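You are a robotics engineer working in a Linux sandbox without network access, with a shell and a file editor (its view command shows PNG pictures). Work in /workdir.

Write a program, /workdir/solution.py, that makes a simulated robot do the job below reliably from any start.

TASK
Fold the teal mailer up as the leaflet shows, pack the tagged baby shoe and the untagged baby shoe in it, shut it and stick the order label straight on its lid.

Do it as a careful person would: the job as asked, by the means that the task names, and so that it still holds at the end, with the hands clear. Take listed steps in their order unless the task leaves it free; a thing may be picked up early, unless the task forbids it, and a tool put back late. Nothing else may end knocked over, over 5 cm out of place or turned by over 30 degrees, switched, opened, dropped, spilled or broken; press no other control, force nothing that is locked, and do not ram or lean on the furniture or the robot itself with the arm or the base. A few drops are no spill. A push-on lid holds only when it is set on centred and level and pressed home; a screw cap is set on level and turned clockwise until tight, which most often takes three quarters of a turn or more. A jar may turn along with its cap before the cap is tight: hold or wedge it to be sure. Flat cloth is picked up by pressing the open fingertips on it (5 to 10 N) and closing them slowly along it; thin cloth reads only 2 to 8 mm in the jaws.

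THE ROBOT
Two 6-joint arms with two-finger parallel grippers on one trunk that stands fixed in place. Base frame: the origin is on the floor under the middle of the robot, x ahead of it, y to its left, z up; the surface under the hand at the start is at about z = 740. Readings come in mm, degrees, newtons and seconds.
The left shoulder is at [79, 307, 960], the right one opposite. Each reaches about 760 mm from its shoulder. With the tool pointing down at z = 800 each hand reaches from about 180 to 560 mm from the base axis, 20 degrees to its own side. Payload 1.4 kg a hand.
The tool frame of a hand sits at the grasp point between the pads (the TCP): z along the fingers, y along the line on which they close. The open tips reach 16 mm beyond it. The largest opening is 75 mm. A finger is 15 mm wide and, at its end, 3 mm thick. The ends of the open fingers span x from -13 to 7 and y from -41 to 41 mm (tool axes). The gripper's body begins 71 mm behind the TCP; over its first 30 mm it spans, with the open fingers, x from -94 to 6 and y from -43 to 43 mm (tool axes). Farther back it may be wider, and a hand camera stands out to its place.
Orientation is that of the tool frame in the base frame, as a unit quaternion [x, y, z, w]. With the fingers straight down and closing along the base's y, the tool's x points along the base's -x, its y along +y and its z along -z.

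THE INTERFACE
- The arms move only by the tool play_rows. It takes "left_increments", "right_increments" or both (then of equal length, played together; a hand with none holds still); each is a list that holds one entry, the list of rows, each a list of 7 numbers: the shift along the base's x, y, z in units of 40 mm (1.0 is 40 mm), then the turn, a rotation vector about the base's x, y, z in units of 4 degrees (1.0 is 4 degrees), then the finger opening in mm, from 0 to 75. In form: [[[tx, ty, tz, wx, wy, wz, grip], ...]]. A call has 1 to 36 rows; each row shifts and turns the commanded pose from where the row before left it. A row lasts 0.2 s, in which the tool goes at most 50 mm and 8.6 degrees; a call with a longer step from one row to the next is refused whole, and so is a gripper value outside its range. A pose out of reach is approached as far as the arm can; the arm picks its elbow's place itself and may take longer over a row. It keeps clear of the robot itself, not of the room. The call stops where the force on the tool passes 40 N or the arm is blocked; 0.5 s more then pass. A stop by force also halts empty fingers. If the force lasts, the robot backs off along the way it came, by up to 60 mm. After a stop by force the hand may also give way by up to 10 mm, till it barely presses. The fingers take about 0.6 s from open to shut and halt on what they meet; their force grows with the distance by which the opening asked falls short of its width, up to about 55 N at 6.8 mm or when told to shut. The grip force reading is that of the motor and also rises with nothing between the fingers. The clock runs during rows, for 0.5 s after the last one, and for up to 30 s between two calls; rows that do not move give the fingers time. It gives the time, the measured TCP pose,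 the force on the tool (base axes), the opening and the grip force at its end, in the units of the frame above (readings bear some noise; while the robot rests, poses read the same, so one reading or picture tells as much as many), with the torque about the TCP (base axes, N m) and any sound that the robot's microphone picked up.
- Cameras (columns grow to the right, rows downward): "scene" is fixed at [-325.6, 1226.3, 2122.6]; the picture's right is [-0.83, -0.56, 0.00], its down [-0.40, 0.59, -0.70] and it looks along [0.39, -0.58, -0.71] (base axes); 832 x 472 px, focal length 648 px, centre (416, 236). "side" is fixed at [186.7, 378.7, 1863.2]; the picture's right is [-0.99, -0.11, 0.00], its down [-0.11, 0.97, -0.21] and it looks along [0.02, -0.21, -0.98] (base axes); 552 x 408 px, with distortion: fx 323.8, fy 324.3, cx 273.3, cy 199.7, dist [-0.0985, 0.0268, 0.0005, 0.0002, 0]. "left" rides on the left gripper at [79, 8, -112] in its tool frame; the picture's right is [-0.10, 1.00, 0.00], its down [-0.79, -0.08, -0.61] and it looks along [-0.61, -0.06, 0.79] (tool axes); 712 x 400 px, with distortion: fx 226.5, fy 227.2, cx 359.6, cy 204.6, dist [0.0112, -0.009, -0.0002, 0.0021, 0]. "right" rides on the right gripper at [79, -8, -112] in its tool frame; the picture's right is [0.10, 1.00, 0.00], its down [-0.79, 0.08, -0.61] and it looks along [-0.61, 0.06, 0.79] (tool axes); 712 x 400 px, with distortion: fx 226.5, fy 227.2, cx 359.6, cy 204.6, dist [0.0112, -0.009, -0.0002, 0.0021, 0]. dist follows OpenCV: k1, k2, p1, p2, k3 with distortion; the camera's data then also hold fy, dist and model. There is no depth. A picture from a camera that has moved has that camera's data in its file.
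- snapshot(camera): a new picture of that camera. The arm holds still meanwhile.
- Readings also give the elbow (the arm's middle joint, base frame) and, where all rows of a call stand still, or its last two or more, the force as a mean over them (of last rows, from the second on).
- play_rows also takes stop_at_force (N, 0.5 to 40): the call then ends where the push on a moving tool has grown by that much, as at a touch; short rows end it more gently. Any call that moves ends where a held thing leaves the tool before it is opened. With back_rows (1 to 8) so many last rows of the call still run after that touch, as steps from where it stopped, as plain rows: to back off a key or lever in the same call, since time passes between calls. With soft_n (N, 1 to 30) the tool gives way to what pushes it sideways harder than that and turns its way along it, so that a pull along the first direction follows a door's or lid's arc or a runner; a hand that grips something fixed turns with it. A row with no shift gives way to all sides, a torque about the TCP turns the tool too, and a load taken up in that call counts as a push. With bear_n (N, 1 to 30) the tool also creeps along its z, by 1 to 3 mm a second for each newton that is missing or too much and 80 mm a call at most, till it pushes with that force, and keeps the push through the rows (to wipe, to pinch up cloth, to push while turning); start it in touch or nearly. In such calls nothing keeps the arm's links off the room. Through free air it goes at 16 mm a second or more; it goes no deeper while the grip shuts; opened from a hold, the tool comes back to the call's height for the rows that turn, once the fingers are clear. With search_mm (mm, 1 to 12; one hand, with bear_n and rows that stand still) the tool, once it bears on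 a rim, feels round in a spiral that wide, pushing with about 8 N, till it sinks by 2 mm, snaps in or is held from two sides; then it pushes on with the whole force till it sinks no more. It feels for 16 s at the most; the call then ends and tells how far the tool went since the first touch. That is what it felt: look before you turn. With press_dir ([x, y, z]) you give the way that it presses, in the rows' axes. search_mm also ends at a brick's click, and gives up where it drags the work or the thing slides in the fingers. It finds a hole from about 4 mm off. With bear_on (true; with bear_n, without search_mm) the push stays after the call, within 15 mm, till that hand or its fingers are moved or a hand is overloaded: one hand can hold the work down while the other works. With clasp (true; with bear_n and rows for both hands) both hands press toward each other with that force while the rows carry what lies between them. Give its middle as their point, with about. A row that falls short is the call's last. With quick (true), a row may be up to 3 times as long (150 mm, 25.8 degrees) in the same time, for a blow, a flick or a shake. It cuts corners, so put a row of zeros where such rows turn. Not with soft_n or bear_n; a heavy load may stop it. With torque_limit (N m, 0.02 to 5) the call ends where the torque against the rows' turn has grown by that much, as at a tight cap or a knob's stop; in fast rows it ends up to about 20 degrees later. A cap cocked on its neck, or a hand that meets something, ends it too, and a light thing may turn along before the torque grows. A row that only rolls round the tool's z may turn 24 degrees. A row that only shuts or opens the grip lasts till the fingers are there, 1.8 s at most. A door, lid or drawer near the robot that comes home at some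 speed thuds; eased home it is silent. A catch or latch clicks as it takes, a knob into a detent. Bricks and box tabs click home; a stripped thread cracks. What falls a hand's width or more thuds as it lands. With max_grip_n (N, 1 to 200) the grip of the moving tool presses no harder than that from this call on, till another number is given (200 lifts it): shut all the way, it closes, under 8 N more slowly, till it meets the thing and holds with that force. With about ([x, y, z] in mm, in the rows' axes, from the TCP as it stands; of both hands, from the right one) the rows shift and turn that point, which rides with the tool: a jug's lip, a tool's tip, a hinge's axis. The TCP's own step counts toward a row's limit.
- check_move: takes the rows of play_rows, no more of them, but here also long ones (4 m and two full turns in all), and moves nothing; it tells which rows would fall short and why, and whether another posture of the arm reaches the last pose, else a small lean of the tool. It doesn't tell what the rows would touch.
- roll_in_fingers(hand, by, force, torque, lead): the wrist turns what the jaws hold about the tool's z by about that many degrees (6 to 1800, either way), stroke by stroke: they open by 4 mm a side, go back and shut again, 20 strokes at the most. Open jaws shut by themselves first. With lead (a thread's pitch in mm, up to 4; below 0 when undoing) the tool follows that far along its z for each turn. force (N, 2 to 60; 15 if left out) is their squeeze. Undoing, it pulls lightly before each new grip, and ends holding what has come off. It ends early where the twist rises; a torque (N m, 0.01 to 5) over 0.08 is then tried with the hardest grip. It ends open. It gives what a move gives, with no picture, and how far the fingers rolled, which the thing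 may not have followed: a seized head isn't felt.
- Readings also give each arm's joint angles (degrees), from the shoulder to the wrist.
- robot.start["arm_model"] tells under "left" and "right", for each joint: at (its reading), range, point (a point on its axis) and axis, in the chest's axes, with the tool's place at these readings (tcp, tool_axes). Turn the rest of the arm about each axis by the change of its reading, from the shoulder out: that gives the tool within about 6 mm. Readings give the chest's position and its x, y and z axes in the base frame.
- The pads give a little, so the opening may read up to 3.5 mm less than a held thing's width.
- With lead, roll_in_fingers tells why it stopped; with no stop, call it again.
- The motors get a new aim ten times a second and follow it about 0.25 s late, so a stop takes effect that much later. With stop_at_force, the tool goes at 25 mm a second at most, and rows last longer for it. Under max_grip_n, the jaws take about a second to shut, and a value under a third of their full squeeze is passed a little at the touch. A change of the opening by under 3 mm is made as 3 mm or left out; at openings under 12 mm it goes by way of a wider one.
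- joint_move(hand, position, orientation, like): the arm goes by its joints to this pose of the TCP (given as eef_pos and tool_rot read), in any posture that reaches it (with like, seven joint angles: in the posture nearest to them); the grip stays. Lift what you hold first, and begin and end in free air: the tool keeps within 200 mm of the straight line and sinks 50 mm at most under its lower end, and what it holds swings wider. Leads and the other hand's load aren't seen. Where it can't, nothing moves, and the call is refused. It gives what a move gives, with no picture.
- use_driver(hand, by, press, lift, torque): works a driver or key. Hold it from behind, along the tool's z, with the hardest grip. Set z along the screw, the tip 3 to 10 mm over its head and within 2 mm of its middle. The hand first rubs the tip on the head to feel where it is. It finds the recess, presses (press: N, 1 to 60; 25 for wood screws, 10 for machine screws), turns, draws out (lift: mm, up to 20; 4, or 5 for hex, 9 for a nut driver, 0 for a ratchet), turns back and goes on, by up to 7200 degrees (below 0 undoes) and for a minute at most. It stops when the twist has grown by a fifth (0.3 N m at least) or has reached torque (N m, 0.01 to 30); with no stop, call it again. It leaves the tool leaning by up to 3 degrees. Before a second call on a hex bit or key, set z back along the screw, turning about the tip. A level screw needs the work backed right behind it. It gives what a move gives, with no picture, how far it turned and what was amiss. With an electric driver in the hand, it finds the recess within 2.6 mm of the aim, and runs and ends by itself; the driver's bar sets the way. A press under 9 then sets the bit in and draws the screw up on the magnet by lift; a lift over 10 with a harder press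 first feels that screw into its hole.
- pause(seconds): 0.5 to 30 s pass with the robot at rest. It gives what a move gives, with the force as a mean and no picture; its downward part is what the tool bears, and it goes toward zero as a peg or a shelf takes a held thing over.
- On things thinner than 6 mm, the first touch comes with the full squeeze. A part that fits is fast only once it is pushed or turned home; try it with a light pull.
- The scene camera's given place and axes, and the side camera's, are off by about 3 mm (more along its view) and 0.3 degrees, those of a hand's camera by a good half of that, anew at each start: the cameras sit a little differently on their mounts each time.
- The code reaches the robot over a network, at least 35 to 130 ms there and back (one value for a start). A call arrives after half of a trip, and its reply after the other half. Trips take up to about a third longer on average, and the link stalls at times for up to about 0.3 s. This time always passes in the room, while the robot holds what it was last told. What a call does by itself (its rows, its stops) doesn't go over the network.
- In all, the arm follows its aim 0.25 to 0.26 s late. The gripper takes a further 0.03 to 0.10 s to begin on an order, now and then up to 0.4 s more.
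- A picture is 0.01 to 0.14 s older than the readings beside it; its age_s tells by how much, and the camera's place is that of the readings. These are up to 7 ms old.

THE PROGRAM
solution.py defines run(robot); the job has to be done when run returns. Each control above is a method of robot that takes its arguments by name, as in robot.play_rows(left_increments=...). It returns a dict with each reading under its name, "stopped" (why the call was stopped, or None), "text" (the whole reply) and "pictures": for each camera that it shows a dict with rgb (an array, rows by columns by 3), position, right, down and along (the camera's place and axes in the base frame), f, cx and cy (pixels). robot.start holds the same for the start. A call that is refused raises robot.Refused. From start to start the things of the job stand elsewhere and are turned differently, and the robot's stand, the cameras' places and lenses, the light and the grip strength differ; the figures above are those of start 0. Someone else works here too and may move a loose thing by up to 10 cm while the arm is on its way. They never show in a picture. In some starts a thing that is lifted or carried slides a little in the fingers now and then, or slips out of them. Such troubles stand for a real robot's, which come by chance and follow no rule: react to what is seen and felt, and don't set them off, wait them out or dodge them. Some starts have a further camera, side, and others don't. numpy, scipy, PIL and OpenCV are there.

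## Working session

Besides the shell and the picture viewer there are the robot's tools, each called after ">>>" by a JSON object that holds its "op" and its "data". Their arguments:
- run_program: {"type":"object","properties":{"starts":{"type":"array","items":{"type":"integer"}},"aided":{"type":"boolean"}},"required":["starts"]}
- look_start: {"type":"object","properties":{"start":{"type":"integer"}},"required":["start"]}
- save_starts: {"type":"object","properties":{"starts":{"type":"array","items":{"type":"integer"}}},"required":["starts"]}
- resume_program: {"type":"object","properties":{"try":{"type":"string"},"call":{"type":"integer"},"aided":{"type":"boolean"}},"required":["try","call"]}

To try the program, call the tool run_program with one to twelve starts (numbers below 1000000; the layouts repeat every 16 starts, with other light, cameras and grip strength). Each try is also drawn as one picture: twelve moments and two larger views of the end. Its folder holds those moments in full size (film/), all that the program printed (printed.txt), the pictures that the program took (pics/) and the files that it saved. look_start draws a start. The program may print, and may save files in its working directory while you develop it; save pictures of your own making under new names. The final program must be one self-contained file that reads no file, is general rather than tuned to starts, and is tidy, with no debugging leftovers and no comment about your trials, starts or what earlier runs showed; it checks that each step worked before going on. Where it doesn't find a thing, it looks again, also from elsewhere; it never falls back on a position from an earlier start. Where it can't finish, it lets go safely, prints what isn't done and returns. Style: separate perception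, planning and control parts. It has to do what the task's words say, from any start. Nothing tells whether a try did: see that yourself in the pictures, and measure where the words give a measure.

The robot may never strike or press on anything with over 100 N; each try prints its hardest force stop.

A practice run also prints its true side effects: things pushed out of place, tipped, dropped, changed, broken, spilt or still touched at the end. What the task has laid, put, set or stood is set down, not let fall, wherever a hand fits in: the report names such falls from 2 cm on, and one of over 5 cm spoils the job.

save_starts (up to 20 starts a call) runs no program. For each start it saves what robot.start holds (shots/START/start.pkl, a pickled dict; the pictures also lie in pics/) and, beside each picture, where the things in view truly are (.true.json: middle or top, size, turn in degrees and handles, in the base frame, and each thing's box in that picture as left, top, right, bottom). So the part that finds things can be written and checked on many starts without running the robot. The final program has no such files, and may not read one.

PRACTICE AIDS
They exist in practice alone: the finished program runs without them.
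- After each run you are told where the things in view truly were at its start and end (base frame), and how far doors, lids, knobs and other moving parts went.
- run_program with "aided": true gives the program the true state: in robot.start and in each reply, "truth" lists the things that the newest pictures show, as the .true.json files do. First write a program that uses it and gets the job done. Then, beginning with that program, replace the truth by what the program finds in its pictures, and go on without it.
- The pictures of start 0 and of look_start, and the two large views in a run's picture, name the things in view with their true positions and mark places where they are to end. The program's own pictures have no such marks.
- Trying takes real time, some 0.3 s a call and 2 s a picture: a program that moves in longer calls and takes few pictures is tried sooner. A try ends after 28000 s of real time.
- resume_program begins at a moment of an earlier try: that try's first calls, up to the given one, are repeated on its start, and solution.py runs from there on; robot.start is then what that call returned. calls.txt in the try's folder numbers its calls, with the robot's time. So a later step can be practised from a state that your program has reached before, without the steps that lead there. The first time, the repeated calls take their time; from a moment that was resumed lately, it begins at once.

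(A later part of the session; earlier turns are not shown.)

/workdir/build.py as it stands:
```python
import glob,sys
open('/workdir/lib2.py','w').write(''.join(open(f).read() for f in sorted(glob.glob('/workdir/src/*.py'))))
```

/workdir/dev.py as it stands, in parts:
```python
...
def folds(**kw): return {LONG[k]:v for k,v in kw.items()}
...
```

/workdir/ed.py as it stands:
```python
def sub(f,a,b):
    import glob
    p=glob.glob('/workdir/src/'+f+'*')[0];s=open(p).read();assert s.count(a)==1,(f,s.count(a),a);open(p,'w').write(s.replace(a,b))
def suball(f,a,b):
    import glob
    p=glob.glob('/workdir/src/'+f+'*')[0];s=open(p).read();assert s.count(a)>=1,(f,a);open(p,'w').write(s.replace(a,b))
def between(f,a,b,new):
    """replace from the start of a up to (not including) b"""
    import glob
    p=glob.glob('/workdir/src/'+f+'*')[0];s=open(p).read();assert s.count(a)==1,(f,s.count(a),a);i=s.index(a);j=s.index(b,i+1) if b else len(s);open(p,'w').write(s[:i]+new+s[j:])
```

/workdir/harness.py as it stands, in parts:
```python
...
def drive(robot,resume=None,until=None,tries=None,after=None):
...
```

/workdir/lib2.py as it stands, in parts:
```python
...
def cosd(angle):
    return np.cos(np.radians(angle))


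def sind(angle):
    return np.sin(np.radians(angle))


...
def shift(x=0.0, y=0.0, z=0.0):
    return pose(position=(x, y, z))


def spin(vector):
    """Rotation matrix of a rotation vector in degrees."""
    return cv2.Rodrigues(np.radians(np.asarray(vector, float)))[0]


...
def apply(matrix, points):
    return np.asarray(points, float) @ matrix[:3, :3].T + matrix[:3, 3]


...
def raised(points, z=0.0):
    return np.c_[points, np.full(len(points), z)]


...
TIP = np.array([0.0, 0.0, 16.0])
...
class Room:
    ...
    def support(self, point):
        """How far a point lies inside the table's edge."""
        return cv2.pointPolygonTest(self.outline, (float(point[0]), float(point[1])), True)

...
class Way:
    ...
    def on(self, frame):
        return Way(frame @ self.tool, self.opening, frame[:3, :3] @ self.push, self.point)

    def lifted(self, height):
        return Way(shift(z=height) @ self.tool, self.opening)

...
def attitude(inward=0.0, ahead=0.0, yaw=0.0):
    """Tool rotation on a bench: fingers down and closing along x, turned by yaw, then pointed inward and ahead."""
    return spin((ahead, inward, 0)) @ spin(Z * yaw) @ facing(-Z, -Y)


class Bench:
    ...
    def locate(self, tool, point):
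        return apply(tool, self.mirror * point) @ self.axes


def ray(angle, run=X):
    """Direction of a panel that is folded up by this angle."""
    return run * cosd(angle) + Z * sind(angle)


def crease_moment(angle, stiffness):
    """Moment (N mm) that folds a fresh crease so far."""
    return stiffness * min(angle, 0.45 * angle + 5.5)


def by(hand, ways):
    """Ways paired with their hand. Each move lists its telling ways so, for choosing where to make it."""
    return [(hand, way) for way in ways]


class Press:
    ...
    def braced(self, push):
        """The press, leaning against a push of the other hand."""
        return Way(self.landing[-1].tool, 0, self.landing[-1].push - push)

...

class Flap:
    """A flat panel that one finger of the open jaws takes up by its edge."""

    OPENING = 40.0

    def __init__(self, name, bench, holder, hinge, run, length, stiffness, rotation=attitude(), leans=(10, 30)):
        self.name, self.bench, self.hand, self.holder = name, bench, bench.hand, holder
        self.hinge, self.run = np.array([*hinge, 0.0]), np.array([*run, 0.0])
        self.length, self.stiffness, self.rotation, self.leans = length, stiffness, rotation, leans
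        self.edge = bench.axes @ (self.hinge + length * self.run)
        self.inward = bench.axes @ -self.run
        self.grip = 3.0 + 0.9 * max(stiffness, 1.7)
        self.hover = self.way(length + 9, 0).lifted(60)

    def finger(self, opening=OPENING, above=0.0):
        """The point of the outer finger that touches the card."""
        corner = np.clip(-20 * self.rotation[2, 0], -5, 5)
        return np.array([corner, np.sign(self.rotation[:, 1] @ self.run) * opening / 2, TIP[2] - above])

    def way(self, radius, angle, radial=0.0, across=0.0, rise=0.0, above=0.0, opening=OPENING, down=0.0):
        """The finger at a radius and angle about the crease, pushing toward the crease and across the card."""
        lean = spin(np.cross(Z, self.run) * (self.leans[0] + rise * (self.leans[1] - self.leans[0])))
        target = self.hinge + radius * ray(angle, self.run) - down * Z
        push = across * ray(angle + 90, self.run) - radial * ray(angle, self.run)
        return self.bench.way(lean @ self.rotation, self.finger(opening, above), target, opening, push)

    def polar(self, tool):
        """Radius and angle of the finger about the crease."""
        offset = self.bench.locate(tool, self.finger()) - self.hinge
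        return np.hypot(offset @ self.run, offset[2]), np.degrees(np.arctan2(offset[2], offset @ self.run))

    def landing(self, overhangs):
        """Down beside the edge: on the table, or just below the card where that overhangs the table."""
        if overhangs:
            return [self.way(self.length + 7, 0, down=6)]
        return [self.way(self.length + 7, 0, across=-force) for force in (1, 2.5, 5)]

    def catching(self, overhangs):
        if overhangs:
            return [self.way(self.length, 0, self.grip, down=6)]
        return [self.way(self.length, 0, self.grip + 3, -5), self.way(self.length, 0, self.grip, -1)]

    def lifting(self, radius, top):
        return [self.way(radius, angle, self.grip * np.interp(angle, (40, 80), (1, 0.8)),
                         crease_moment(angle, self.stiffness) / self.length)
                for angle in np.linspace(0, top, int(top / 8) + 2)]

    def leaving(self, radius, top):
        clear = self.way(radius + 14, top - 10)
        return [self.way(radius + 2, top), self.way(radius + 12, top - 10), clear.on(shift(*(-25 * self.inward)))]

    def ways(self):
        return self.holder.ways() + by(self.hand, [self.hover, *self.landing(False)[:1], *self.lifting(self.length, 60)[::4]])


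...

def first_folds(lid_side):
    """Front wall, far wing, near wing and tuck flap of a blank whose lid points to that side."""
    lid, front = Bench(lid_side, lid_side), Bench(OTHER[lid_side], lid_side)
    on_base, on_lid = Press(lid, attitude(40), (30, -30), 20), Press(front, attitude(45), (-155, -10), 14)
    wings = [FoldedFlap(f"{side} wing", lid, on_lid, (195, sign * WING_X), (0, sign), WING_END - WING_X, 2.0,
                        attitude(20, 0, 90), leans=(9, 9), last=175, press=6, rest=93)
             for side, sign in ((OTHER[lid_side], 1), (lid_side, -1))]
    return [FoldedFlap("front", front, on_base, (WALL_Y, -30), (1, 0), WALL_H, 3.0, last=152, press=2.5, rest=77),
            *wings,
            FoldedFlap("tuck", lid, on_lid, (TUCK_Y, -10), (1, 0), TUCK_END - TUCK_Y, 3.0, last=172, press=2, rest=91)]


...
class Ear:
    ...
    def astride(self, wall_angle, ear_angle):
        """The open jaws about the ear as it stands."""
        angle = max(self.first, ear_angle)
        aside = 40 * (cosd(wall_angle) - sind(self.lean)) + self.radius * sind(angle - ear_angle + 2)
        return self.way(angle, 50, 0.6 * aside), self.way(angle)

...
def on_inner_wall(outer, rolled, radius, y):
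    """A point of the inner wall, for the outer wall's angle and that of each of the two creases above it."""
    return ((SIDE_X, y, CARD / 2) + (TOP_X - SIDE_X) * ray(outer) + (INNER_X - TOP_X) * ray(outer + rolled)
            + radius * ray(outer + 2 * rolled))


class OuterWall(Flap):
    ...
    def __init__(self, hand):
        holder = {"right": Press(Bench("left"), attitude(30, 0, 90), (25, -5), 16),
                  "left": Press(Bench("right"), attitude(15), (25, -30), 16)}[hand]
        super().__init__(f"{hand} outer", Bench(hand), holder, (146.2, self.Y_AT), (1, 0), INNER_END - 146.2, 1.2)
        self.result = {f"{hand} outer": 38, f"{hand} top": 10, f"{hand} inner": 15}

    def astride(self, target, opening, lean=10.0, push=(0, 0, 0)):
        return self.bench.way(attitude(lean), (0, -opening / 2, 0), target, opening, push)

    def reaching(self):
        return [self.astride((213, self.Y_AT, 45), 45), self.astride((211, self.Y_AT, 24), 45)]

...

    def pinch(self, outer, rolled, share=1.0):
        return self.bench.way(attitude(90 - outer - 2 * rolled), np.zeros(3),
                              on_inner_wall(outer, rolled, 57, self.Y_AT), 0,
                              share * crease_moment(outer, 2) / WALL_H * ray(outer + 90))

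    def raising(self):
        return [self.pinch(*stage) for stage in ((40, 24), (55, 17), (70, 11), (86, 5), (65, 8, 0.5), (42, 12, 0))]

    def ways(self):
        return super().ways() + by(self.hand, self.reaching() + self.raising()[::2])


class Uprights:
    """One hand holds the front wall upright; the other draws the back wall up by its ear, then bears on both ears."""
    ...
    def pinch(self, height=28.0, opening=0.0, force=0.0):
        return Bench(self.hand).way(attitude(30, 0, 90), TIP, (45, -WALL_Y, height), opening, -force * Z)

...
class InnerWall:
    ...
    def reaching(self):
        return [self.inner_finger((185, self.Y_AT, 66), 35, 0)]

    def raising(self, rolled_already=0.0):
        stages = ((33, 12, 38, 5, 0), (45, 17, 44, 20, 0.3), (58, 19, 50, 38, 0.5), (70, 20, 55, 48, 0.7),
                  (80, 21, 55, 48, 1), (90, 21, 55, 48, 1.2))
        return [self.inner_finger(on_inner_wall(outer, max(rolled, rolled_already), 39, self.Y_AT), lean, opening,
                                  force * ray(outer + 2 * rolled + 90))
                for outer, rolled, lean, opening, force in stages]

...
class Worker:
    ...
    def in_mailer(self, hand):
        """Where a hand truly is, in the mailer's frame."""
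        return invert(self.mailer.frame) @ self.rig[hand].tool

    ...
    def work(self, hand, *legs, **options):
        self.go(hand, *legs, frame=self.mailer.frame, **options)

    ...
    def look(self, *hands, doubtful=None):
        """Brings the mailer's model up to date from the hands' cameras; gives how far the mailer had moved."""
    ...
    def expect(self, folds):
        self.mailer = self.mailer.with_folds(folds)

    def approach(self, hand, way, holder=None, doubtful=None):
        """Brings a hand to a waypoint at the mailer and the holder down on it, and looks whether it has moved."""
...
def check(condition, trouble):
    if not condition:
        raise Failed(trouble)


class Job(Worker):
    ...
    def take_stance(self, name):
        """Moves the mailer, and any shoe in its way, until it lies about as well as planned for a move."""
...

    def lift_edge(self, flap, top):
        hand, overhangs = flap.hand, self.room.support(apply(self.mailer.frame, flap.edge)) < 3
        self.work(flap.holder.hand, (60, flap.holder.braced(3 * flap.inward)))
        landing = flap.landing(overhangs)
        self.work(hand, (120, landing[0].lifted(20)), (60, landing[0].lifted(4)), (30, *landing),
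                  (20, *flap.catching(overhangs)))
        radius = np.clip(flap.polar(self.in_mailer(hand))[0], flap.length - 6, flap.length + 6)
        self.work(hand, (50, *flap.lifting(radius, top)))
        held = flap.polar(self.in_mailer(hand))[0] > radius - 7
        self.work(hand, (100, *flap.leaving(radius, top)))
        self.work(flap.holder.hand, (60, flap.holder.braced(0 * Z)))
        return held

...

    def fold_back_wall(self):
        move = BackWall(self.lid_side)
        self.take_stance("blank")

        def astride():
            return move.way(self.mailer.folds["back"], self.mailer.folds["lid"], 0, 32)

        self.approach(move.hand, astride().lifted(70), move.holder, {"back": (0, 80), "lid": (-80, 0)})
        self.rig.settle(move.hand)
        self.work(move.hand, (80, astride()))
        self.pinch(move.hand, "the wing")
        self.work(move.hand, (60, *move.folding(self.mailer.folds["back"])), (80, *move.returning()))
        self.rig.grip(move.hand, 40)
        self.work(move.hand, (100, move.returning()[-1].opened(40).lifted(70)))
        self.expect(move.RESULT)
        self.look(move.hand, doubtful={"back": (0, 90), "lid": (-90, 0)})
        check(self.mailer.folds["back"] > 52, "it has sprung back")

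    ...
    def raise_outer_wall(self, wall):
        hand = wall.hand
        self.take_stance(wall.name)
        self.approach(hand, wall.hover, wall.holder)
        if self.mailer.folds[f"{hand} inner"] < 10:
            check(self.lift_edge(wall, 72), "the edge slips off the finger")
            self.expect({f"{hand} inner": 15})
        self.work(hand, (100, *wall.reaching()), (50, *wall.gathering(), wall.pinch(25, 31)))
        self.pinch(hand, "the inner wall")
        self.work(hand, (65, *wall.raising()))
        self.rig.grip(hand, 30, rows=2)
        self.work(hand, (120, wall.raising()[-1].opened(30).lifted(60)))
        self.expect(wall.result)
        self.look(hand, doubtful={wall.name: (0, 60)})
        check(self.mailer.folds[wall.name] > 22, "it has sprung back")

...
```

```bash
cd /workdir
python3 - <<'EOF'
from ed import *
between('d_recipes','class Flap:','def first_folds','''class Flap:
    """A flat panel that the closed fingers prise up by its edge, so far that it stays a little raised."""

    TOP = 44.0

    def __init__(self, name, bench, holder, hinge, run, length, stiffness, rotation=attitude()):
        self.name, self.bench, self.hand, self.holder = name, bench, bench.hand, holder
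        self.hinge, self.run = np.array([*hinge, 0.0]), np.array([*run, 0.0])
        self.length, self.stiffness, self.rotation = length, stiffness, rotation
        self.creases = [name]
        self.edge = bench.axes @ (self.hinge + length * self.run)
        self.inward = bench.axes @ -self.run
        self.grip = 3.0 + max(stiffness, 1.7)
        self.hover = self.prise(length + 12, 0).lifted(60)

    def slope(self, mailer):
        return sum(mailer.folds[name] for name in self.creases)

    def finger(self, outward, above=0.0):
        """A point at the lower corner of the fingers' ends, so far outward from between the jaws."""
        corner = np.clip(-20 * self.rotation[2, 0], -5, 5)
        return np.array([corner, np.sign(self.rotation[:, 1] @ self.run) * outward, TIP[2] - above])

    def way(self, finger, opening, lean, radius, angle, radial, across):
        """A finger at a radius and angle about the crease, pushing toward the crease and across the card."""
        push = across * ray(angle + 90, self.run) - radial * ray(angle, self.run)
        return self.bench.way(spin(np.cross(Z, self.run) * lean) @ self.rotation, finger,
                              self.hinge + radius * ray(angle, self.run), opening, push)

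    def prise(self, radius, angle, radial=0.0, across=0.0):
        """The fingers lean over the card as it rises, which keeps its edge on their flank."""
        return self.way(self.finger(-3), 0, -4 - 0.6 * np.clip(angle, 0, 32), radius, angle, radial, across)

    def radius(self, tool):
        return np.hypot(*np.array([self.run, Z]) @ (self.bench.locate(tool, self.finger(-3)) - self.hinge))

    def landing(self, overhangs):
        """Down beside the edge: on the table, or just below the card where that overhangs the table."""
        if overhangs:
            return [self.prise(self.length + 7, -5)]
        return [self.prise(self.length + 7, 0, across=-force) for force in (1, 2.5, 5)]

    def catching(self, overhangs):
        if overhangs:
            return [self.prise(self.length, -5, self.grip)]
        return [self.prise(self.length, 0, self.grip + 3, -5), self.prise(self.length, 0, self.grip, -1)]

    def lifting(self, radius):
        return [self.prise(radius, angle, self.grip * np.interp(angle, (20, 60), (1, 0.6)),
                           crease_moment(angle, self.stiffness) / self.length)
                for angle in np.linspace(0, self.TOP, 7)]

    def leaving(self, radius):
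        return [self.prise(radius + 2, self.TOP), self.prise(radius + 16, self.TOP - 8), self.hover]

    def ways(self):
        return self.holder.ways() + by(self.hand, [self.hover, self.landing(False)[0], *self.lifting(self.length)[::3]])


class FoldedFlap(Flap):
    """One finger of the open jaws then folds the flap far over, so that it springs back to about upright."""

    def __init__(self, *flap, last, press, rest, leans=(10, 30)):
        super().__init__(*flap)
        self.last, self.press, self.rest, self.leans = last, press, rest, leans

    def sweep(self, radius, angle, radial=0.0, across=0.0, progress=0.0, above=0.0, opening=40.0):
        return self.way(self.finger(opening / 2, above), opening, np.interp(progress, (0, 1), self.leans),
                        radius, angle, radial, across)

    def behind(self, angle):
        """The finger beside the raised edge, which is to meet it a little above the tip."""
        above = min(12.0, self.length * sind(angle) - 2)
        return self.sweep(self.length, angle, above=above).on(shift(*(-12 * self.inward))), above

    def sweeping(self, start):
        """From behind the raised flap over to its last angle."""
        above, radius = self.behind(start)[1], self.length - 13
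        ways = [self.sweep(self.length, angle, np.interp(angle, (25, 55, 85), (self.grip - 1.3, 2, 0)),
                           crease_moment(angle, self.stiffness) / self.length, (angle - start) / 130,
                           np.interp(angle, (start, 85), (above, 12)))
                for angle in np.linspace(start, 85, 6)]
        stages = [(angle, 0) for angle in np.linspace(100, self.last, 4)] + [(self.last, self.press)]
        return ways + [self.sweep(radius, angle, 0, crease_moment(angle, self.stiffness) / radius + extra,
                                  (angle - start) / 130, opening=np.interp(angle, (100, 140), (40, 22)))
                       for angle, extra in stages]

    def returning(self):
        radius = self.length - 13
        clear = self.sweep(radius + 8, 70, progress=0.3)
        return [self.sweep(radius, self.last - 10, progress=1, opening=22),
                self.sweep(radius + 4, 120, progress=0.6, opening=34), clear, clear.lifted(70)]

    def ways(self):
        return super().ways() + by(self.hand, self.sweeping(20)[::2] + self.returning()[-1:])


''')
sub('d_recipes','''        self.result = {f"{hand} outer": 38''','''        self.creases = [self.name, f"{hand} top", f"{hand} inner"]
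        self.result = {f"{hand} outer": 38''')
between('d_recipes','''    def reaching(self):
        return [self.astride((213''','''    def pinch(self, outer, rolled, share''','''    def reaching(self, slope):
        return [self.astride((215, self.Y_AT, 45), 45), self.astride((213, self.Y_AT, self.edge_height(slope)), 45)]

    def edge_height(self, slope):
        return max(18.0, self.length * sind(slope))

    def gathering(self, slope):
        stages = ((0, 12, 45, 10, 0.2), (5, 20, 45, 10, 0.4), (14, 27, 32, 6, 0.6), (25, 31, 16, 3, 0.6))
        touch = self.astride((146.2 + self.length * cosd(slope), self.Y_AT, self.edge_height(slope)), 45, 10, -X)
        return [touch] + [self.astride(on_inner_wall(outer, rolled, 57, self.Y_AT), opening, lean,
                                       force * ray(outer + 2 * rolled + 90) - ray(outer + 2 * rolled) * lean / 10)
                          for outer, rolled, opening, lean, force in stages if outer + 2 * rolled > slope]

''')
sub('d_recipes','self.reaching() + self.raising()[::2])\n\n\nclass Uprights','self.reaching(0) + self.raising()[::2])\n\n\nclass Uprights')
between('f_job','    def lift_edge','    def fold_back_wall','''    def raise_edge(self, flap):
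        """Prises a flap up until its edge stays clear of the table; gives the flap's slope."""
        hand, holder = flap.hand, flap.holder
        self.approach(hand, flap.hover, holder, {name: (-3, 105 / len(flap.creases)) for name in flap.creases})
        for _ in range(4):
            if flap.slope(self.mailer) < 12:
                overhangs = self.room.support(apply(self.mailer.frame, flap.edge)) < 3
                self.work(holder.hand, (60, holder.braced(3 * flap.inward)))
                landing = flap.landing(overhangs)
                self.work(hand, (120, landing[0].lifted(20)), (60, landing[0].lifted(4)), (30, *landing),
                          (20, *flap.catching(overhangs)))
                radius = np.clip(flap.radius(self.in_mailer(hand)), flap.length - 6, flap.length + 6)
                self.work(hand, (40, *flap.lifting(radius)), (100, *flap.leaving(radius)))
                self.work(holder.hand, (60, holder.braced(0 * Z)))
                self.expect(dict.fromkeys(flap.creases[-2:], 18 / len(flap.creases[-2:])))
                self.look(hand, doubtful={name: (-3, 40) for name in flap.creases[-2:]})
        check(flap.slope(self.mailer) >= 9, "the edge slips off the finger")
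        return flap.slope(self.mailer)

    def fold_flap(self, number):
        flap = first_folds(self.lid_side)[number]
        self.take_stance("blank")
        start = min(self.raise_edge(flap), 80)
        behind = flap.behind(start)[0]
        self.work(flap.hand, (120, behind.lifted(40)), (70, behind), (45, *flap.sweeping(start)),
                  (100, *flap.returning()))
        self.expect({flap.name: flap.rest})
        self.look(flap.hand, doubtful={flap.name: (-3, 105)})
        check(self.mailer.folds[flap.name] > flap.rest - 14, "it has sprung back")

''')
between('f_job','''        self.approach(hand, wall.hover, wall.holder)
        if self.mailer.folds[f"{hand} inner"] < 10''','''        self.pinch(hand, "the inner wall")''','''        slope = self.raise_edge(wall)
        self.work(hand, (100, *wall.reaching(slope)), (50, *wall.gathering(slope), wall.pinch(25, 31)))
''')
EOF
python3 build.py; cat src/c_perception.py
```

```text
# =============================================================================
# Perception: pictures and colours
# =============================================================================

TEAL = np.array([75.0, 150.0, 157.0], np.float32)
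_CORNERS = np.vstack([np.eye(3), -np.eye(3), unit(list(itertools.product((-1, 1), repeat=3)))])


class Picture:
    """A picture with its camera's lens and pose, and what is known of its pixels."""

    def __init__(self, camera, data, arms):
        self.camera, self.arms = camera, arms
        self.rgb = np.asarray(data["rgb"])
        self.height, self.width = self.rgb.shape[:2]
        self.focal = np.array([data["f"], data.get("fy", data["f"])], float)
        self.centre = np.array([data["cx"], data["cy"]], float)
        self.distortion = np.array(data.get("dist", np.zeros(5)), float)
        axes = np.array([data["right"], data["down"], data["along"]], float).T
        self.pose = pose(Rotation.from_matrix(axes).as_matrix(), data["position"])
        self.gain = np.ones(3, np.float32)
        self.hidden = np.zeros(self.rgb.shape[:2], bool)

    def project(self, points, camera=None):
        """Pixels of points; those behind the camera or far off its axis come out far outside."""
        local = apply(invert(self.pose if camera is None else camera), points)
        depth = np.maximum(local[..., 2], 1e-3)
        x, y = local[..., 0] / depth, local[..., 1] / depth
        k1, k2, p1, p2, k3 = self.distortion
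        r2 = np.minimum(x * x + y * y, 3.6)
        radial = 1 + r2 * (k1 + r2 * (k2 + r2 * k3))
        xc, yc = np.clip(x, -2, 2), np.clip(y, -2, 2)
        u = x * radial + 2 * p1 * xc * yc + p2 * (r2 + 2 * xc * xc)
        v = y * radial + p1 * (r2 + 2 * yc * yc) + 2 * p2 * xc * yc
        return np.clip(np.stack([u, v], -1) * self.focal + self.centre, -2e4, 2e4)

    def inside(self, pixels, border=4):
        return ((pixels >= border) & (pixels <= np.array([self.width, self.height]) - 1 - border)).all(-1)

    def shows(self, pixels):
        """Which pixels lie in the picture and off the robot's arms."""
        u, v = np.moveaxis(np.clip(pixels, 0, (self.width - 1, self.height - 1)).round().astype(int), -1, 0)
        return self.inside(pixels) & ~self.hidden[v, u]

    def silhouette(self, polygons, shrink=1):
        """Mask of flat polygons in space, cut off just before the camera."""
        mask = np.zeros((self.height // shrink, self.width // shrink), np.uint8)
        points = np.vstack(polygons)
        cuts = np.cumsum([len(polygon) for polygon in polygons[:-1]], dtype=int)
        depths = np.split((points - self.pose[:3, 3]) @ self.pose[:3, 2] - 15, cuts)
        for polygon, pixels, depth in zip(polygons, np.split(self.project(points), cuts), depths):
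            if depth.max() <= 0:
                continue
            if depth.min() < 0:
                after, beyond = np.roll(polygon, -1, axis=0), np.roll(depth, -1)
                crossing = polygon + (after - polygon) * (depth / (depth - beyond + 1e-9))[:, None]
                pixels = self.project(np.stack([polygon, crossing], 1)[np.c_[depth >= 0, depth * beyond < 0]])
            cv2.fillPoly(mask, [(((pixels + 0.5) / shrink - 0.5) * 8).round().astype(np.int32)], 1, shift=3)
        return mask

    def register(self, models):
        """Takes a hand camera's pose from its arm's model, and marks the pixels that the arms hide."""
        if self.camera in HANDS:
            self.pose = models[self.camera].camera(self.arms[self.camera][0])
        mask = np.zeros(self.hidden.shape, np.uint8)
        for hand, (posture, opening) in self.arms.items():
            spheres = models[hand].spheres(posture[0], opening)
            parts = [*FINGERS, PALM, MOTOR]
            if hand != self.camera:
                parts += [STALK, WRIST_JOINTS, LOWER_LINK, UPPER_LINK]
            for part in parts:
                points = (spheres[part, None, :3] + (spheres[part, None, 3:] + 2) * _CORNERS).reshape(-1, 3)
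                points = points[(points - self.pose[:3, 3]) @ self.pose[:3, 2] > 15]
                if len(points):
                    cv2.fillConvexPoly(mask, cv2.convexHull(self.project(points).astype(np.int32)), 1)
        self.hidden = mask > 0

    def colours(self):
        """Brightness, and how much redder and bluer than green each pixel is."""
        rgb = cv2.GaussianBlur(self.rgb.astype(np.float32), (0, 0), 0.6) * self.gain
        light = rgb.mean(2)
        return light, (rgb[..., 0] - rgb[..., 1]) / (light + 8), (rgb[..., 2] - rgb[..., 1]) / (light + 8)


def white_balance(picture):
    """Gains that give the mailer its known colour, or None if the picture shows too little of it."""
    rgb = picture.rgb.astype(np.float32)
    teal = (np.minimum(rgb[..., 1], rgb[..., 2]) > 1.55 * rgb[..., 0]) & (rgb[..., 1] > 50)
    teal = cv2.erode(teal.astype(np.uint8), np.ones((7, 7), np.uint8)) > 0
    return TEAL / np.median(rgb[teal], axis=0) if teal.sum() > 300 else None


def ramp(values, none, full):
    return np.clip((values - none) / (full - none), 0, 1)


def is_teal(light, red, blue):
    return ramp(red, -0.2, -0.35)


def is_wood(light, red, blue):
    return ramp(blue, -0.09, -0.16) * ramp(blue, -0.6, -0.45) * ramp(red, -0.02, 0.04)


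def is_white(light, red, blue):
    return ramp(light, 85, 125) * ramp(np.hypot(red, blue), 0.19, 0.12)


def is_pink(light, red, blue):
    return ramp(red, 0.08, 0.2) * ramp(blue, -0.08, 0.0) * ramp(light, 30, 50)


def mailer_evidence(*colours):
    return 1.3 * is_teal(*colours) - 0.7 * is_wood(*colours) - 0.3


def shoe_evidence(*colours):
    return 0.6 + 0.4 * is_pink(*colours) - 1.6 * np.maximum(is_wood(*colours), is_teal(*colours))


def feeder_evidence(light, red, blue):
    return is_white(light, red, blue) - ramp(light, 115, 90) * ramp(blue, -0.05, 0.05) * ramp(red, -0.3, -0.2)


def sample(image, pixels):
    """Bilinear values of an image on a two-dimensional array of pixels."""
    pixels = pixels.astype(np.float32)
    return cv2.remap(image, pixels[..., 0], pixels[..., 1], cv2.INTER_LINEAR, borderMode=cv2.BORDER_REPLICATE)


# =============================================================================
# Perception: finding shapes on a plane
# =============================================================================

TABLE_AREA = (100.0, 900.0, -700.0, 800.0)


class Chart:
    """Evidence from several pictures, mapped on a part of a frame's xy plane; nought where nothing is seen."""

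    def __init__(self, pictures, evidence, frame, area, cell):
        self.frame, self.cell, self.origin = frame, cell, np.array(area[::2], float)
        self.xy = np.stack(np.meshgrid(np.arange(*area[:2], cell), np.arange(*area[2:], cell)), -1)
        points = apply(frame, np.dstack([self.xy, 0 * self.xy[..., 0]]))
        total, weights = np.zeros((2, *self.xy.shape[:2]), np.float32)
        for picture in pictures:
            pixels = picture.project(points)
            sight = picture.pose[:3, 3] - points
            sharpness = picture.focal[0] * np.abs(sight @ frame[:3, 2]) / (sight**2).sum(-1)
            weight = picture.shows(pixels) * sharpness
            total += weight * sample(evidence(*picture.colours()), pixels)
            weights += weight
        self.values, self.seen = total / (weights + 1e-3), weights > 0

    def match(self, parts, yaws, allowed=None):
        """Best place of a pattern of (polygon, weight) parts, later ones on top: its frame and its score up to 1."""
        reach = int(max(np.linalg.norm(polygon, axis=1).max() for polygon, _ in parts) / self.cell) + 1
        best = (-np.inf, None)
        for yaw in yaws:
            kernel = np.zeros((2 * reach + 1,) * 2, np.float32)
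            for polygon, weight in parts:
                corners = polygon @ spin(Z * yaw)[:2, :2].T / self.cell + reach
                cv2.fillPoly(kernel, [(corners * 8).round().astype(np.int32)], weight, shift=3)
            scores = cv2.filter2D(self.values, -1, kernel / np.abs(kernel).sum(), borderType=cv2.BORDER_CONSTANT)
            if allowed is not None:
                scores[~allowed] = -1
            at = np.unravel_index(scores.argmax(), scores.shape)
            if scores[at] > best[0]:
                best = (scores[at], self.frame @ shift(*self.xy[at]) @ turn(Z, yaw))
        return best[1], best[0]

    def within(self, polygon):
        mask = np.zeros(self.values.shape, np.uint8)
        cv2.fillPoly(mask, [((polygon - self.origin) / self.cell).round().astype(np.int32)], 1)
        return mask > 0


def find_blank(pictures):
    chart = Chart(pictures, mailer_evidence, planar(0, 0, 0), TABLE_AREA, 8.0)
    frame, score = chart.match([(BLANK_OUTLINE, 1)], range(0, 360, 5))
    return frame if score > 0.3 else None


def find_table(pictures):
    """The table's outline, and how far ahead the leaflet's foot stands."""
    wood, white = (Chart(pictures, kind, planar(0, 0, 0), TABLE_AREA, 4.0) for kind in (is_wood, is_white))
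    bare = cv2.morphologyEx((wood.values > 0.5).astype(np.uint8), cv2.MORPH_OPEN, np.ones((7, 7), np.uint8))
    contours = sorted(cv2.findContours(bare, cv2.RETR_EXTERNAL, cv2.CHAIN_APPROX_SIMPLE)[0], key=cv2.contourArea)
    if not contours:
        raise Failed("the table is not in sight")
    large = [c for c in contours if cv2.contourArea(c) > 0.15 * cv2.contourArea(contours[-1])]
    outline = (cv2.convexHull(np.vstack(large))[:, 0] * wood.cell + wood.origin).astype(np.float32)
    board = cv2.erode((white.values > 0.5).astype(np.uint8), np.ones((25, 3), np.uint8)) > 0
    board &= white.within(outline) & (white.xy[..., 0] > outline[:, 0].min() + 380)
    return outline, (white.xy[board][:, 0].min() if board.any() else outline[:, 0].max()) - 10.0


SHOE_PATTERN = [(rectangle(-68, 68, -33, 33), -0.6), (rectangle(-52, 52, -19, 19), 1)]


def find_shoes(pictures, outline, count, cell=4.0, area=TABLE_AREA):
    """Frames of up to so many shoes within an outline, x along each."""
    plane = shift(z=TABLE_Z + SHOE_HEIGHT / 2)
    chart, pink = (Chart(pictures, kind, plane, area, cell) for kind in (shoe_evidence, is_pink))
    allowed = chart.within(outline) & (cv2.blur(pink.values, (int(70 / cell),) * 2) > 0.025)
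    shoes = []
    while len(shoes) < count and allowed.any():
        frame, score = chart.match(SHOE_PATTERN, np.arange(0, 180, 1.5 * cell), allowed)
        if score < 0.3:
            break
        shoes.append(shift(z=-SHOE_HEIGHT / 2) @ frame)
        allowed &= ~chart.within(apply(frame, raised(rectangle(-90, 90, -34, 34)))[:, :2])
    return shoes


def find_shoe_near(picture, expected, others):
    """The shoe nearest to its expected frame, other known shoes aside, headed like that frame; or None."""
    area = np.repeat(expected[:2, 3], 2) + (-190, 190, -190, 190)
    shoes = [shoe for shoe in find_shoes([picture], rectangle(*area), 2, 2.5, area)
             if all(gap(shoe, other)[0] > min(35, gap(shoe, expected)[0]) for other in others)]
    if not shoes:
        return None
    shoe = min(shoes, key=lambda shoe: gap(shoe, expected)[0])
    return shoe @ turn(Z, 180 * (gap(shoe, expected)[1] > 90))


def shoe_lies_at(picture, spot):
    chart = Chart([picture], shoe_evidence, spot @ shift(z=SHOE_HEIGHT * 0.7), (-50, 50, -16, 16), 2.0)
    return (chart.values > 0).sum() > 0.35 * chart.seen.sum()


LABEL_SHAPE = rectangle(-LABEL_WIDTH / 2, LABEL_WIDTH / 2, -LABEL_LENGTH / 2, LABEL_LENGTH / 2)
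LABEL_PATTERN = [(LABEL_SHAPE + 4 * np.sign(LABEL_SHAPE), -1), (LABEL_SHAPE, 1),
                 (LABEL_SHAPE - 4 * np.sign(LABEL_SHAPE), 0)]


def find_feeder(pictures, outline):
    """Frame of the label that the feeder offers to the robot, or None."""
    chart = Chart(pictures, feeder_evidence, shift(z=TABLE_Z + FEEDER_HEIGHT), TABLE_AREA, 4.0)
    chart.values[~chart.within(outline) & (chart.values < 0)] = 0
    frame, score = chart.match([(FEEDER_TOP, -1), (LABEL_SHAPE, 2)], range(-165, -14, 3), chart.within(outline))
    return frame if score > 0.45 else None


def find_label(pictures, guess, reach=20.0, turned=12):
    """Frame of the label near a guess and in its plane, or None."""
    area = np.array([-1, 1, -1, 1]) * (reach + 60)
    chart = Chart(pictures, lambda *colours: 2 * is_white(*colours) - 1, guess, area, 1.0)
    frame, score = chart.match(LABEL_PATTERN, range(-turned, turned + 1), np.abs(chart.xy).max(-1) <= reach)
    return frame if score > 0.4 else None


# =============================================================================
# Perception: fitting outlines
# =============================================================================

def outline_samples(polygon, spacing=4.0):
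    """Points along a counter-clockwise polygon, with their outward normals."""
    points, normals = [], []
    for a, b in zip(polygon, np.roll(polygon, -1, axis=0)):
        length = np.linalg.norm(b - a)
        if length >= 6:
            along = (b - a) / length
            for distance in np.linspace(2.5, length - 2.5, max(1, int(length / spacing))):
                points.append([*(a + along * distance), 0])
                normals.append([along[1], -along[0], 0])
    return np.array(points), np.array(normals)


def edge_normals(picture, camera, points, normals, tangents):
    """Pixels of edge points, and the unit image normals that point out of the shape."""
    pixels = picture.project(points, camera)
    along = picture.project(points + tangents, camera) - pixels
    across = np.c_[along[:, 1], -along[:, 0]] / (np.linalg.norm(along, axis=1, keepdims=True) + 1e-9)
    outward = ((picture.project(points + normals, camera) - pixels) * across).sum(1)
    return pixels, across * np.sign(outward)[:, None]


def tealness(picture):
    light, red, blue = picture.colours()
    return (blue / 2 - red) * (light + 8)


def profiles(image, pixels, normals, span):
    """Values along the normals, half a pixel apart, to three pixels beyond the span."""
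    offsets = np.arange(-span - 3, span + 3.01, 0.5)
    points = pixels[:, None] + normals[:, None] * offsets[None, :, None]
    return sample(image, points) if len(points) else np.zeros((0, len(offsets)))


def strongest(change, pixels, normals, least):
    """Pixels where a change along the normals peaks, and whether it is large enough."""
    best = np.clip(change.argmax(1), 1, change.shape[1] - 2)
    before, peak, after = (change[np.arange(len(best)), best + k] for k in (-1, 0, 1))
    fraction = np.clip(0.5 * (before - after) / (before - 2 * peak + after - 1e-6), -1, 1)
    offset = 0.5 * (best + fraction - (change.shape[1] - 1) / 2)
    return pixels + normals * offset[:, None], (peak > least) & (before > 0) & (after > 0)


def find_edges(image, pixels, normals, span, contrast=8.0):
    """Searches along the normals for a fall from clearly positive to clearly negative values."""
    values = profiles(image, pixels, normals, span)
    fall = (values[:, 4:-8] - values[:, 8:-4]) * ((values[:, :-12] > contrast) & (values[:, 12:] < -contrast))
    return strongest(fall, pixels, normals, 0.7 * contrast)


def find_steps(shade, pixels, normals, span):
    """Searches along the normals for a step in shade, up or down."""
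    values = profiles(shade, pixels, normals, span)
    return strongest(np.abs(values[:, 4:-8] - values[:, 8:-4]), pixels, normals, 0.12)


def robust_steps(residuals, start, scale, damping, rounds=4):
    """Gauss-Newton with Cauchy weights and a pull toward nought; gives the solution and its residuals."""
    x = np.array(start, float)
    for _ in range(rounds):
        r = residuals(x)
        jacobian = np.array([(residuals(x + 1e-3 * e) - r) / 1e-3 for e in np.eye(len(x))]).T
        weight = 1 / (1 + (r / scale) ** 2)
        x = x - np.linalg.solve(jacobian.T @ (jacobian * weight[:, None]) + np.diag(damping),
                                jacobian.T @ (weight * r) + damping * x)
    return x, residuals(x)


def fit_blank(picture, blank, spans=(25, 16, 10, 6, 4, 3, 3)):
    """Pose of the camera over the flat blank and the outline points that it sees, or None."""
    image, camera = tealness(picture), invert(blank) @ picture.pose
    points, normals = outline_samples(BLANK_OUTLINE)
    tangents = np.cross(Z, normals)
    for span in spans:
        points[:, 2] = np.where(((camera[:3, 3] - points) * normals).sum(1) > 0, CARD / 2, CARD)
        pixels, across = edge_normals(picture, camera, points, normals, tangents)
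        edges, found = find_edges(image, pixels, across, span)
        found &= picture.shows(edges)
        if found.sum() < 40:
            return None

        def moved(x):
            return pose(spin(x[:3]) @ camera[:3, :3], camera[:3, 3] + x[3:])

        step, errors = robust_steps(
            lambda x: ((picture.project(points[found], moved(x)) - edges[found]) * across[found]).sum(1),
            np.zeros(6), span / 5, np.array([0.03] * 3 + [0.003] * 3))
        camera = moved(step)
    good = np.abs(errors) < 1.0
    return (camera, points[found][good]) if good.sum() >= 60 and good.mean() > 0.75 else None


def view_of_blank(picture, blank):
    """The same, found afresh in the picture if the blank is not where it is expected."""
    view = fit_blank(picture, blank)
    if view is None:
        blank = find_blank([picture])
        view = None if blank is None else fit_blank(picture, blank)
    return view


FINGERTIPS = np.array([[5.5, -39.7, 16.0], [5.5, 39.7, 16.0]])


def fingertip_pixels(picture, mount):
    """Pixels of the two open fingertips in a hand camera's picture."""
    image = picture.rgb.max(2).astype(np.float32)
    tips = []
    for u, v in np.round(picture.project(FINGERTIPS, mount)).astype(int):
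        patch = cv2.resize(image[v - 14:v + 22, u - 18:u + 18], None, fx=4, fy=4, interpolation=cv2.INTER_CUBIC)
        level = (np.percentile(patch[-40:], 15) + np.median(patch[:24])) / 2
        labels = cv2.connectedComponents((patch < level).astype(np.uint8))[1]
        rows, columns = np.nonzero(labels == np.bincount(labels[-8:].ravel(), minlength=2)[1:].argmax() + 1)
        near = (rows >= rows.min(initial=999) + 6) & (rows < rows.min(initial=999) + 22)
        if len(rows) < 100 or not near.any():
            return None
        tips.append([u - 18.5 + (columns[near].mean() + 0.5) / 4, v - 14.5 + rows.min() / 4])
    return np.array(tips)


def calibrate_fingers(model, pictures):
    """Finds where the camera sits relative to the fingertips."""
    tips = [found for found in (fingertip_pixels(p, model.mount) for p in pictures) if found is not None]
    if tips:
        model.finger_shift = least_squares(
            lambda x: np.r_[(pictures[0].project(FINGERTIPS, shift(*x) @ model.mount)
                             - np.median(tips, axis=0)).ravel() / 0.3, x / 2.5], np.zeros(3)).x


def calibrate_arms(models, sessions):
    """Fits both arm models to sessions, each a guess of the blank's frame and views (picture, camera, points).

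    Gives the frame in the last session and the mean error of its worst view, in pixels."""
    seen = [(index, picture, points[::len(points) // 16], picture.project(points[::len(points) // 16], camera))
            for index, (_, views) in enumerate(sessions) for picture, camera, points in views]
    size = 2 * len(ArmModel.PRIOR)

    def frames(x):
        return [blank @ shift(*change[:2]) @ turn(Z, change[2])
                for (blank, _), change in zip(sessions, x[size:].reshape(-1, 3))]

    def errors(x):
        for hand, change in zip(HANDS, x[:size].reshape(2, -1)):
            models[hand].adopt(ArmModel.PRIOR + change)
        blanks = frames(x)
        return [picture.project(apply(blanks[index], points),
                                models[picture.camera].camera(picture.arms[picture.camera][0])) - pixels
                for index, picture, points, pixels in seen]

    damping = 4 / np.r_[ArmModel.SPREAD, ArmModel.SPREAD, np.tile((30, 30, 4), len(sessions))] ** 2
    x = np.zeros(len(damping))
    for scale in (100.0, 8.0, 2.0):
        x = robust_steps(lambda x: np.concatenate(errors(x), axis=None), x, scale, damping, rounds=2)[0]
    misfits = [np.linalg.norm(error, axis=1).mean() for error in errors(x)]
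    return frames(x)[-1], max(misfits[-len(sessions[-1][1]):])


# =============================================================================
# Perception: following the mailer as it is folded
# =============================================================================

def _panel_map():
    """The flat blank in cells of one millimetre, each with its panel's number."""
    cells = np.full((2 * MAP_REACH, 2 * MAP_REACH), 255, np.uint8)
    for index, panel in enumerate(PANELS.values()):
        cv2.fillPoly(cells, [((panel[3] + MAP_REACH) * 8).round().astype(np.int32)], index, shift=3)
    return cells


def panel_at(points):
    u, v = np.moveaxis(np.clip(points[..., :2] + MAP_REACH + 0.5, 0, 2 * MAP_REACH - 1).astype(int), -1, 0)
    return PANEL_MAP[v, u]


MAP_REACH = 300
PANEL_MAP = _panel_map()
_RIMS = [outline_samples(panel[3], 6.0) for panel in PANELS.values()]
RIM_PANEL = np.concatenate([np.full(len(points), index) for index, (points, _) in enumerate(_RIMS)])
RIM_POINTS, RIM_NORMALS = (np.vstack(part) for part in zip(*_RIMS))
RIM_NEIGHBOUR = panel_at(RIM_POINTS + 3 * RIM_NORMALS)


def in_plain_sight(frames, eye, points):
    """Which points no panel hides from an eye."""
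    local = (np.vstack([eye, points]) - frames[:, None, :3, 3]) @ frames[:, :3, :3] - CARD / 2 * Z
    eyes, local = local[:, :1], local[:, 1:]
    behind = (eyes[..., 2] * local[..., 2] < 0) & (np.abs(local[..., 2]) > 1.5)
    crossing = eyes + (local - eyes) * (eyes[..., 2:] / (eyes[..., 2:] - local[..., 2:] + 1e-9))
    return ~(behind & (panel_at(crossing) == np.arange(len(frames))[:, None])).any(0)


class MailerView:
    """One picture, prepared for comparing it with models of the mailer."""

    SHRINK, DIRECTIONS, EDGE_WORTH = 3, 6, 5.0

    def __init__(self, picture):
        self.picture = picture
        colours = picture.colours()
        teal = is_teal(*colours).astype(np.float32)
        self.tealness = tealness(picture)
        self.shade = np.log(colours[0] + 8)
        self.area = self.shrunk(mailer_evidence(*colours) * ~picture.hidden) * self.SHRINK**2
        self.teal = float((teal * ~picture.hidden).sum())
        features = cv2.GaussianBlur(np.dstack([self.shade * 16, teal * 6]), (0, 0), 1.2)
        du, dv = (cv2.Sobel(features, cv2.CV_32F, *order, scale=1 / 8) for order in ((1, 0), (0, 1)))
        near_teal = cv2.dilate(teal, np.ones((5, 5), np.uint8))
        self.edges = []
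        for angle in np.arange(self.DIRECTIONS) * 180 / self.DIRECTIONS:
            across, along = (np.abs(du * cosd(a) + dv * sind(a)).max(2) for a in (angle, angle + 90))
            strength = cv2.dilate(ramp(across - along, 0.1, 0.7) * near_teal, np.ones((5, 5), np.uint8))
            self.edges.append(cv2.blur(strength, (5, 5)))
        self.edges = np.array(self.edges)

    def shrunk(self, image):
        rows, columns = (size // self.SHRINK for size in image.shape)
        return cv2.resize(image[:rows * self.SHRINK, :columns * self.SHRINK].astype(np.float32), (columns, rows),
                          interpolation=cv2.INTER_AREA)

    def rims(self, frames):
        """The rim points that should show as edges: number, place on the panel, pixel, normal and scale."""
        eye = self.picture.pose[:3, 3]
        rotations, origins = frames[RIM_PANEL, :3, :3], frames[RIM_PANEL, :3, 3]
        local = RIM_POINTS + CARD * Z * (((eye - origins) * rotations[:, :, 2]).sum(1) > 0)[:, None]
        points, normals, tangents = (np.einsum("nij,nj->ni", rotations, v)
                                     for v in (local, RIM_NORMALS, np.cross(Z, RIM_NORMALS)))
        points += origins
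        pixels, across = edge_normals(self.picture, None, points, normals, tangents)
        neighbours = frames[np.minimum(RIM_NEIGHBOUR, len(frames) - 1), :3, 2]
        smooth = (RIM_NEIGHBOUR < len(frames)) & ((neighbours * rotations[:, :, 2]).sum(1) > cosd(25))
        shown = np.flatnonzero(~smooth & self.picture.shows(pixels))
        shown = shown[in_plain_sight(frames, eye, points[shown])]
        scale = np.linalg.norm(self.picture.project(points[shown] + tangents[shown]) - pixels[shown], axis=1)
        return shown, local[shown], pixels[shown], across[shown], scale

    def covered(self, polygons):
        """Teal that a model covers, less what it covers wrongly, in pixels."""
        return self.area[self.picture.silhouette(polygons, self.SHRINK) > 0].sum()

    def edge_support(self, frames):
        _, _, pixels, across, scale = self.rims(frames)
        direction = np.round(np.arctan2(across[:, 1], across[:, 0]) / np.pi * self.DIRECTIONS).astype(int)
        u, v = pixels.round().astype(int).T
        return self.EDGE_WORTH * 6.0 * np.minimum(scale, 2.5) @ (self.edges[direction % self.DIRECTIONS, v, u] - 0.35)

    def match_edges(self, mailer, span):
        """Rim points that have an edge near them: panel, place on it, the edge's pixel and its normal."""
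        shown, local, pixels, across, _ = self.rims(mailer.frames())
        inner = sample(self.picture.silhouette(mailer.polygons()), (pixels + 3.5 * across)[None])[0] > 0
        edges, found = find_edges(self.tealness, pixels, across, span)
        steps, stepped = find_steps(self.shade, pixels, across, span)
        edges = np.where(inner[:, None], steps, edges)
        found = np.where(inner, stepped, found) & self.picture.shows(edges)
        return RIM_PANEL[shown[found]], local[found], edges[found], across[found]


class MailerTracker:
    """Fits the mailer's model to pictures: first by search, then by least squares on its edges."""

    def __init__(self, pictures):
        self.views = [MailerView(picture) for picture in pictures]
        self.teal = sum(view.teal for view in self.views) + 1.0

    def overlap(self, mailer):
        polygons = mailer.polygons()
        return sum(view.covered(polygons) for view in self.views) / self.teal

    def score(self, mailer):
        frames = mailer.frames()
        return self.overlap(mailer) + sum(view.edge_support(frames) for view in self.views) / self.teal

    def search_place(self, mailer, step, score):
        best = score(mailer)
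        while step >= 2:
            moves = [m for s in (step, -step) for m in (shift(x=s), shift(y=s), turn(Z, s / 2.5))]
            trials = [mailer.moved_to(mailer.frame @ move) for move in moves]
            scores = [score(trial) for trial in trials]
            if max(scores) > best:
                best, mailer = max(scores), trials[int(np.argmax(scores))]
            else:
                step /= 2
        return mailer

    def search_fold(self, mailer, name, low, high, expected):
        angles = np.r_[np.arange(low, high + 0.1, 3.0), expected]
        scores = [self.score(mailer.with_folds({name: angle})) - 4e-3 * min(1.0, abs(angle - expected) / 30)
                  for angle in angles]
        return mailer.with_folds({name: angles[np.argmax(scores)]})

    def refine(self, mailer, spreads):
        """Also gives how many rim points agree with the fit."""
        damping = 3.0 / np.array([4.0, 4.0, 2.0, *spreads.values()]) ** 2

        def model(x):
            folds = {name: mailer.folds[name] + change for name, change in zip(spreads, x[3:])}
            return Mailer(mailer.frame @ shift(*x[:2]) @ turn(Z, x[2]), mailer.folds | folds)

        def residuals(x):
            frames = model(x).frames()
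            return np.concatenate([
                ((view.picture.project(np.einsum("nij,nj->ni", frames[panel, :3, :3], local) + frames[panel, :3, 3])
                  - edges) * across).sum(1) for view, (panel, local, edges, across) in zip(self.views, seen)])

        x = np.zeros(len(damping))
        for span in (8, 5, 4):
            seen = [view.match_edges(model(x), span) for view in self.views]
            x, errors = robust_steps(residuals, x, span / 4, damping, rounds=2)
        return model(x), int((np.abs(errors) < 1.5).sum())

    def search(self, mailer, doubtful, expected):
        for _ in range(2):
            for name, (low, high) in doubtful.items():
                mailer = self.search_fold(mailer, name, low, high, expected[name])
            mailer = self.search_place(mailer, 4.0, self.score)
        return mailer

    def fit(self, mailer, doubtful):
        """The mailer as the pictures show it; doubtful gives the range of each fold that may be far off."""
        starts = [mailer, self.search_place(mailer, 8.0, self.overlap)]
        distance, angle = gap(starts[0].frame, starts[1].frame)
        found = [self.search(start, doubtful, mailer.folds) for start in starts[:1 + (distance + 2 * angle > 5)]]
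        best = max(found, key=lambda trial: self.score(trial) - 3e-4 * gap(trial.frame, mailer.frame)[0])
        spreads = {name: 4.0 if name in doubtful else 1.5 for name, angle in best.folds.items()
                   if name in doubtful or abs(angle) > 3}
        return self.refine(best, spreads)

    def explains(self, mailer, agreeing):
        return agreeing >= 25 and self.overlap(mailer) > 0.7

    def find_again(self, mailer):
        """Looks for a mailer that has been moved."""
        trials = [mailer.moved_to(shift(x, y) @ mailer.frame @ turn(Z, yaw))
                  for x, y, yaw in itertools.product(range(-120, 121, 40), range(-120, 121, 40), (-20, 0, 20))]
        trials.sort(key=self.overlap, reverse=True)
        return max((self.search_place(trial, 16.0, self.overlap) for trial in trials[:3]), key=self.score)
```

```bash
cd /workdir && cat > solution.py <<'EOF'
import sys
sys.path.insert(0,'/workdir')
import harness
def run(robot): harness.drive(robot,tries=2)
EOF
cat dryall.sh; nproc; free -g | head -2; ./dryall.sh "3 4" "5 9" 2>&1 | tail -30
```

```text
#!/bin/bash
cd /workdir; export OMP_NUM_THREADS=1
a=${1:-"0 1 2 3 4 5 6 7"}; b=${2:-"8 9 10 11 12 13 14 15"}
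timeout 570 python3 dry2.py $a > tmp/d1.txt 2>&1 & timeout 570 python3 dry2.py $b > tmp/d2.txt 2>&1; wait; cat tmp/d1.txt tmp/d2.txt | grep -v "^ *$" | grep -v "room front" | cut -c1-700
2
               total        used        free      shared  buff/cache   available
Mem:               3           0           3           0           0           3
LAYOUT 3
   STANCE(410,-20,0)=0 shoe-l0(500,380,0) shoe-l8(540,460,0) slide(420,-31,-44)[(-102,195),(177,0)] slide(410,-20,0)[(50,268),(112,-90)] STANCE(410,-5,-92)=0 carry(410,-5,-92) shoe-l10(433,-6,-92) shoe-l2(385,-4,-92) STANCE(475,15,-73)=9 carry(475,15,-73) left ('left', 0, -1)
   sim 745 calls 268 shots 103 cpu 16 []
LAYOUT 4
   STANCE(380,15,0)=0 shoe-l0(540,460,0) slide(380,15,-0)[(50,268),(112,-90)] STANCE(380,0,-90)=0 carry(380,0,-90) shoe-l10(403,0,-90) shoe-l2(355,-0,-90) STANCE(385,-5,-78)=4 carry(385,-5,-78) left ('left', 32, -1)
   sim 699 calls 241 shots 98 cpu 16 []
LAYOUT 5
   FAILED lay the blank ready the right hand cannot reach where it is needed (array([29., 88., 14., 88., 79., 13.]), array([433., -41., 737.])) ['take_stance:2294', 'slide:88', 'slide:2311', 'move:2038']
   STANCE(360,155,-180)=0 right None
   sim 65 calls 18 shots 12 cpu 3 []
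   lay the blank ready:slide2311 leanr=75
LAYOUT 9
   STANCE(385,0,0)=0 slide(301,100,-74)[(-112,90),(102,195)] slide(343,50,-37)[(-102,195),(115,0)] slide(385,0,0)[(50,268),(115,0)] STANCE(375,70,-87)=11 carry(375,70,-87) shoe-l2(398,71,-87) shoe-l0(350,69,-87) STANCE(375,-40,-90)=193 carry(375,-40,-90) left ('right', 32, -1)
   sim 718 calls 243 shots 105 cpu 17 []
   take the label:pick_label2537 trunkr=-4; take the label:pick_label2546 trunkr=-6; take the label:pick_label2548 trunkr=-6; take the label:pick_label2549 trunkr=1; stick the label on:stick_label2564 ownr=6; stick the label on:stick_label2567 trunkr=-11; stick the label on:stick_label2567 fixr=-11; stick the label on:stick_label2571 trunkr=-12; stick the label on:stick_label2571 fixr=-12
```

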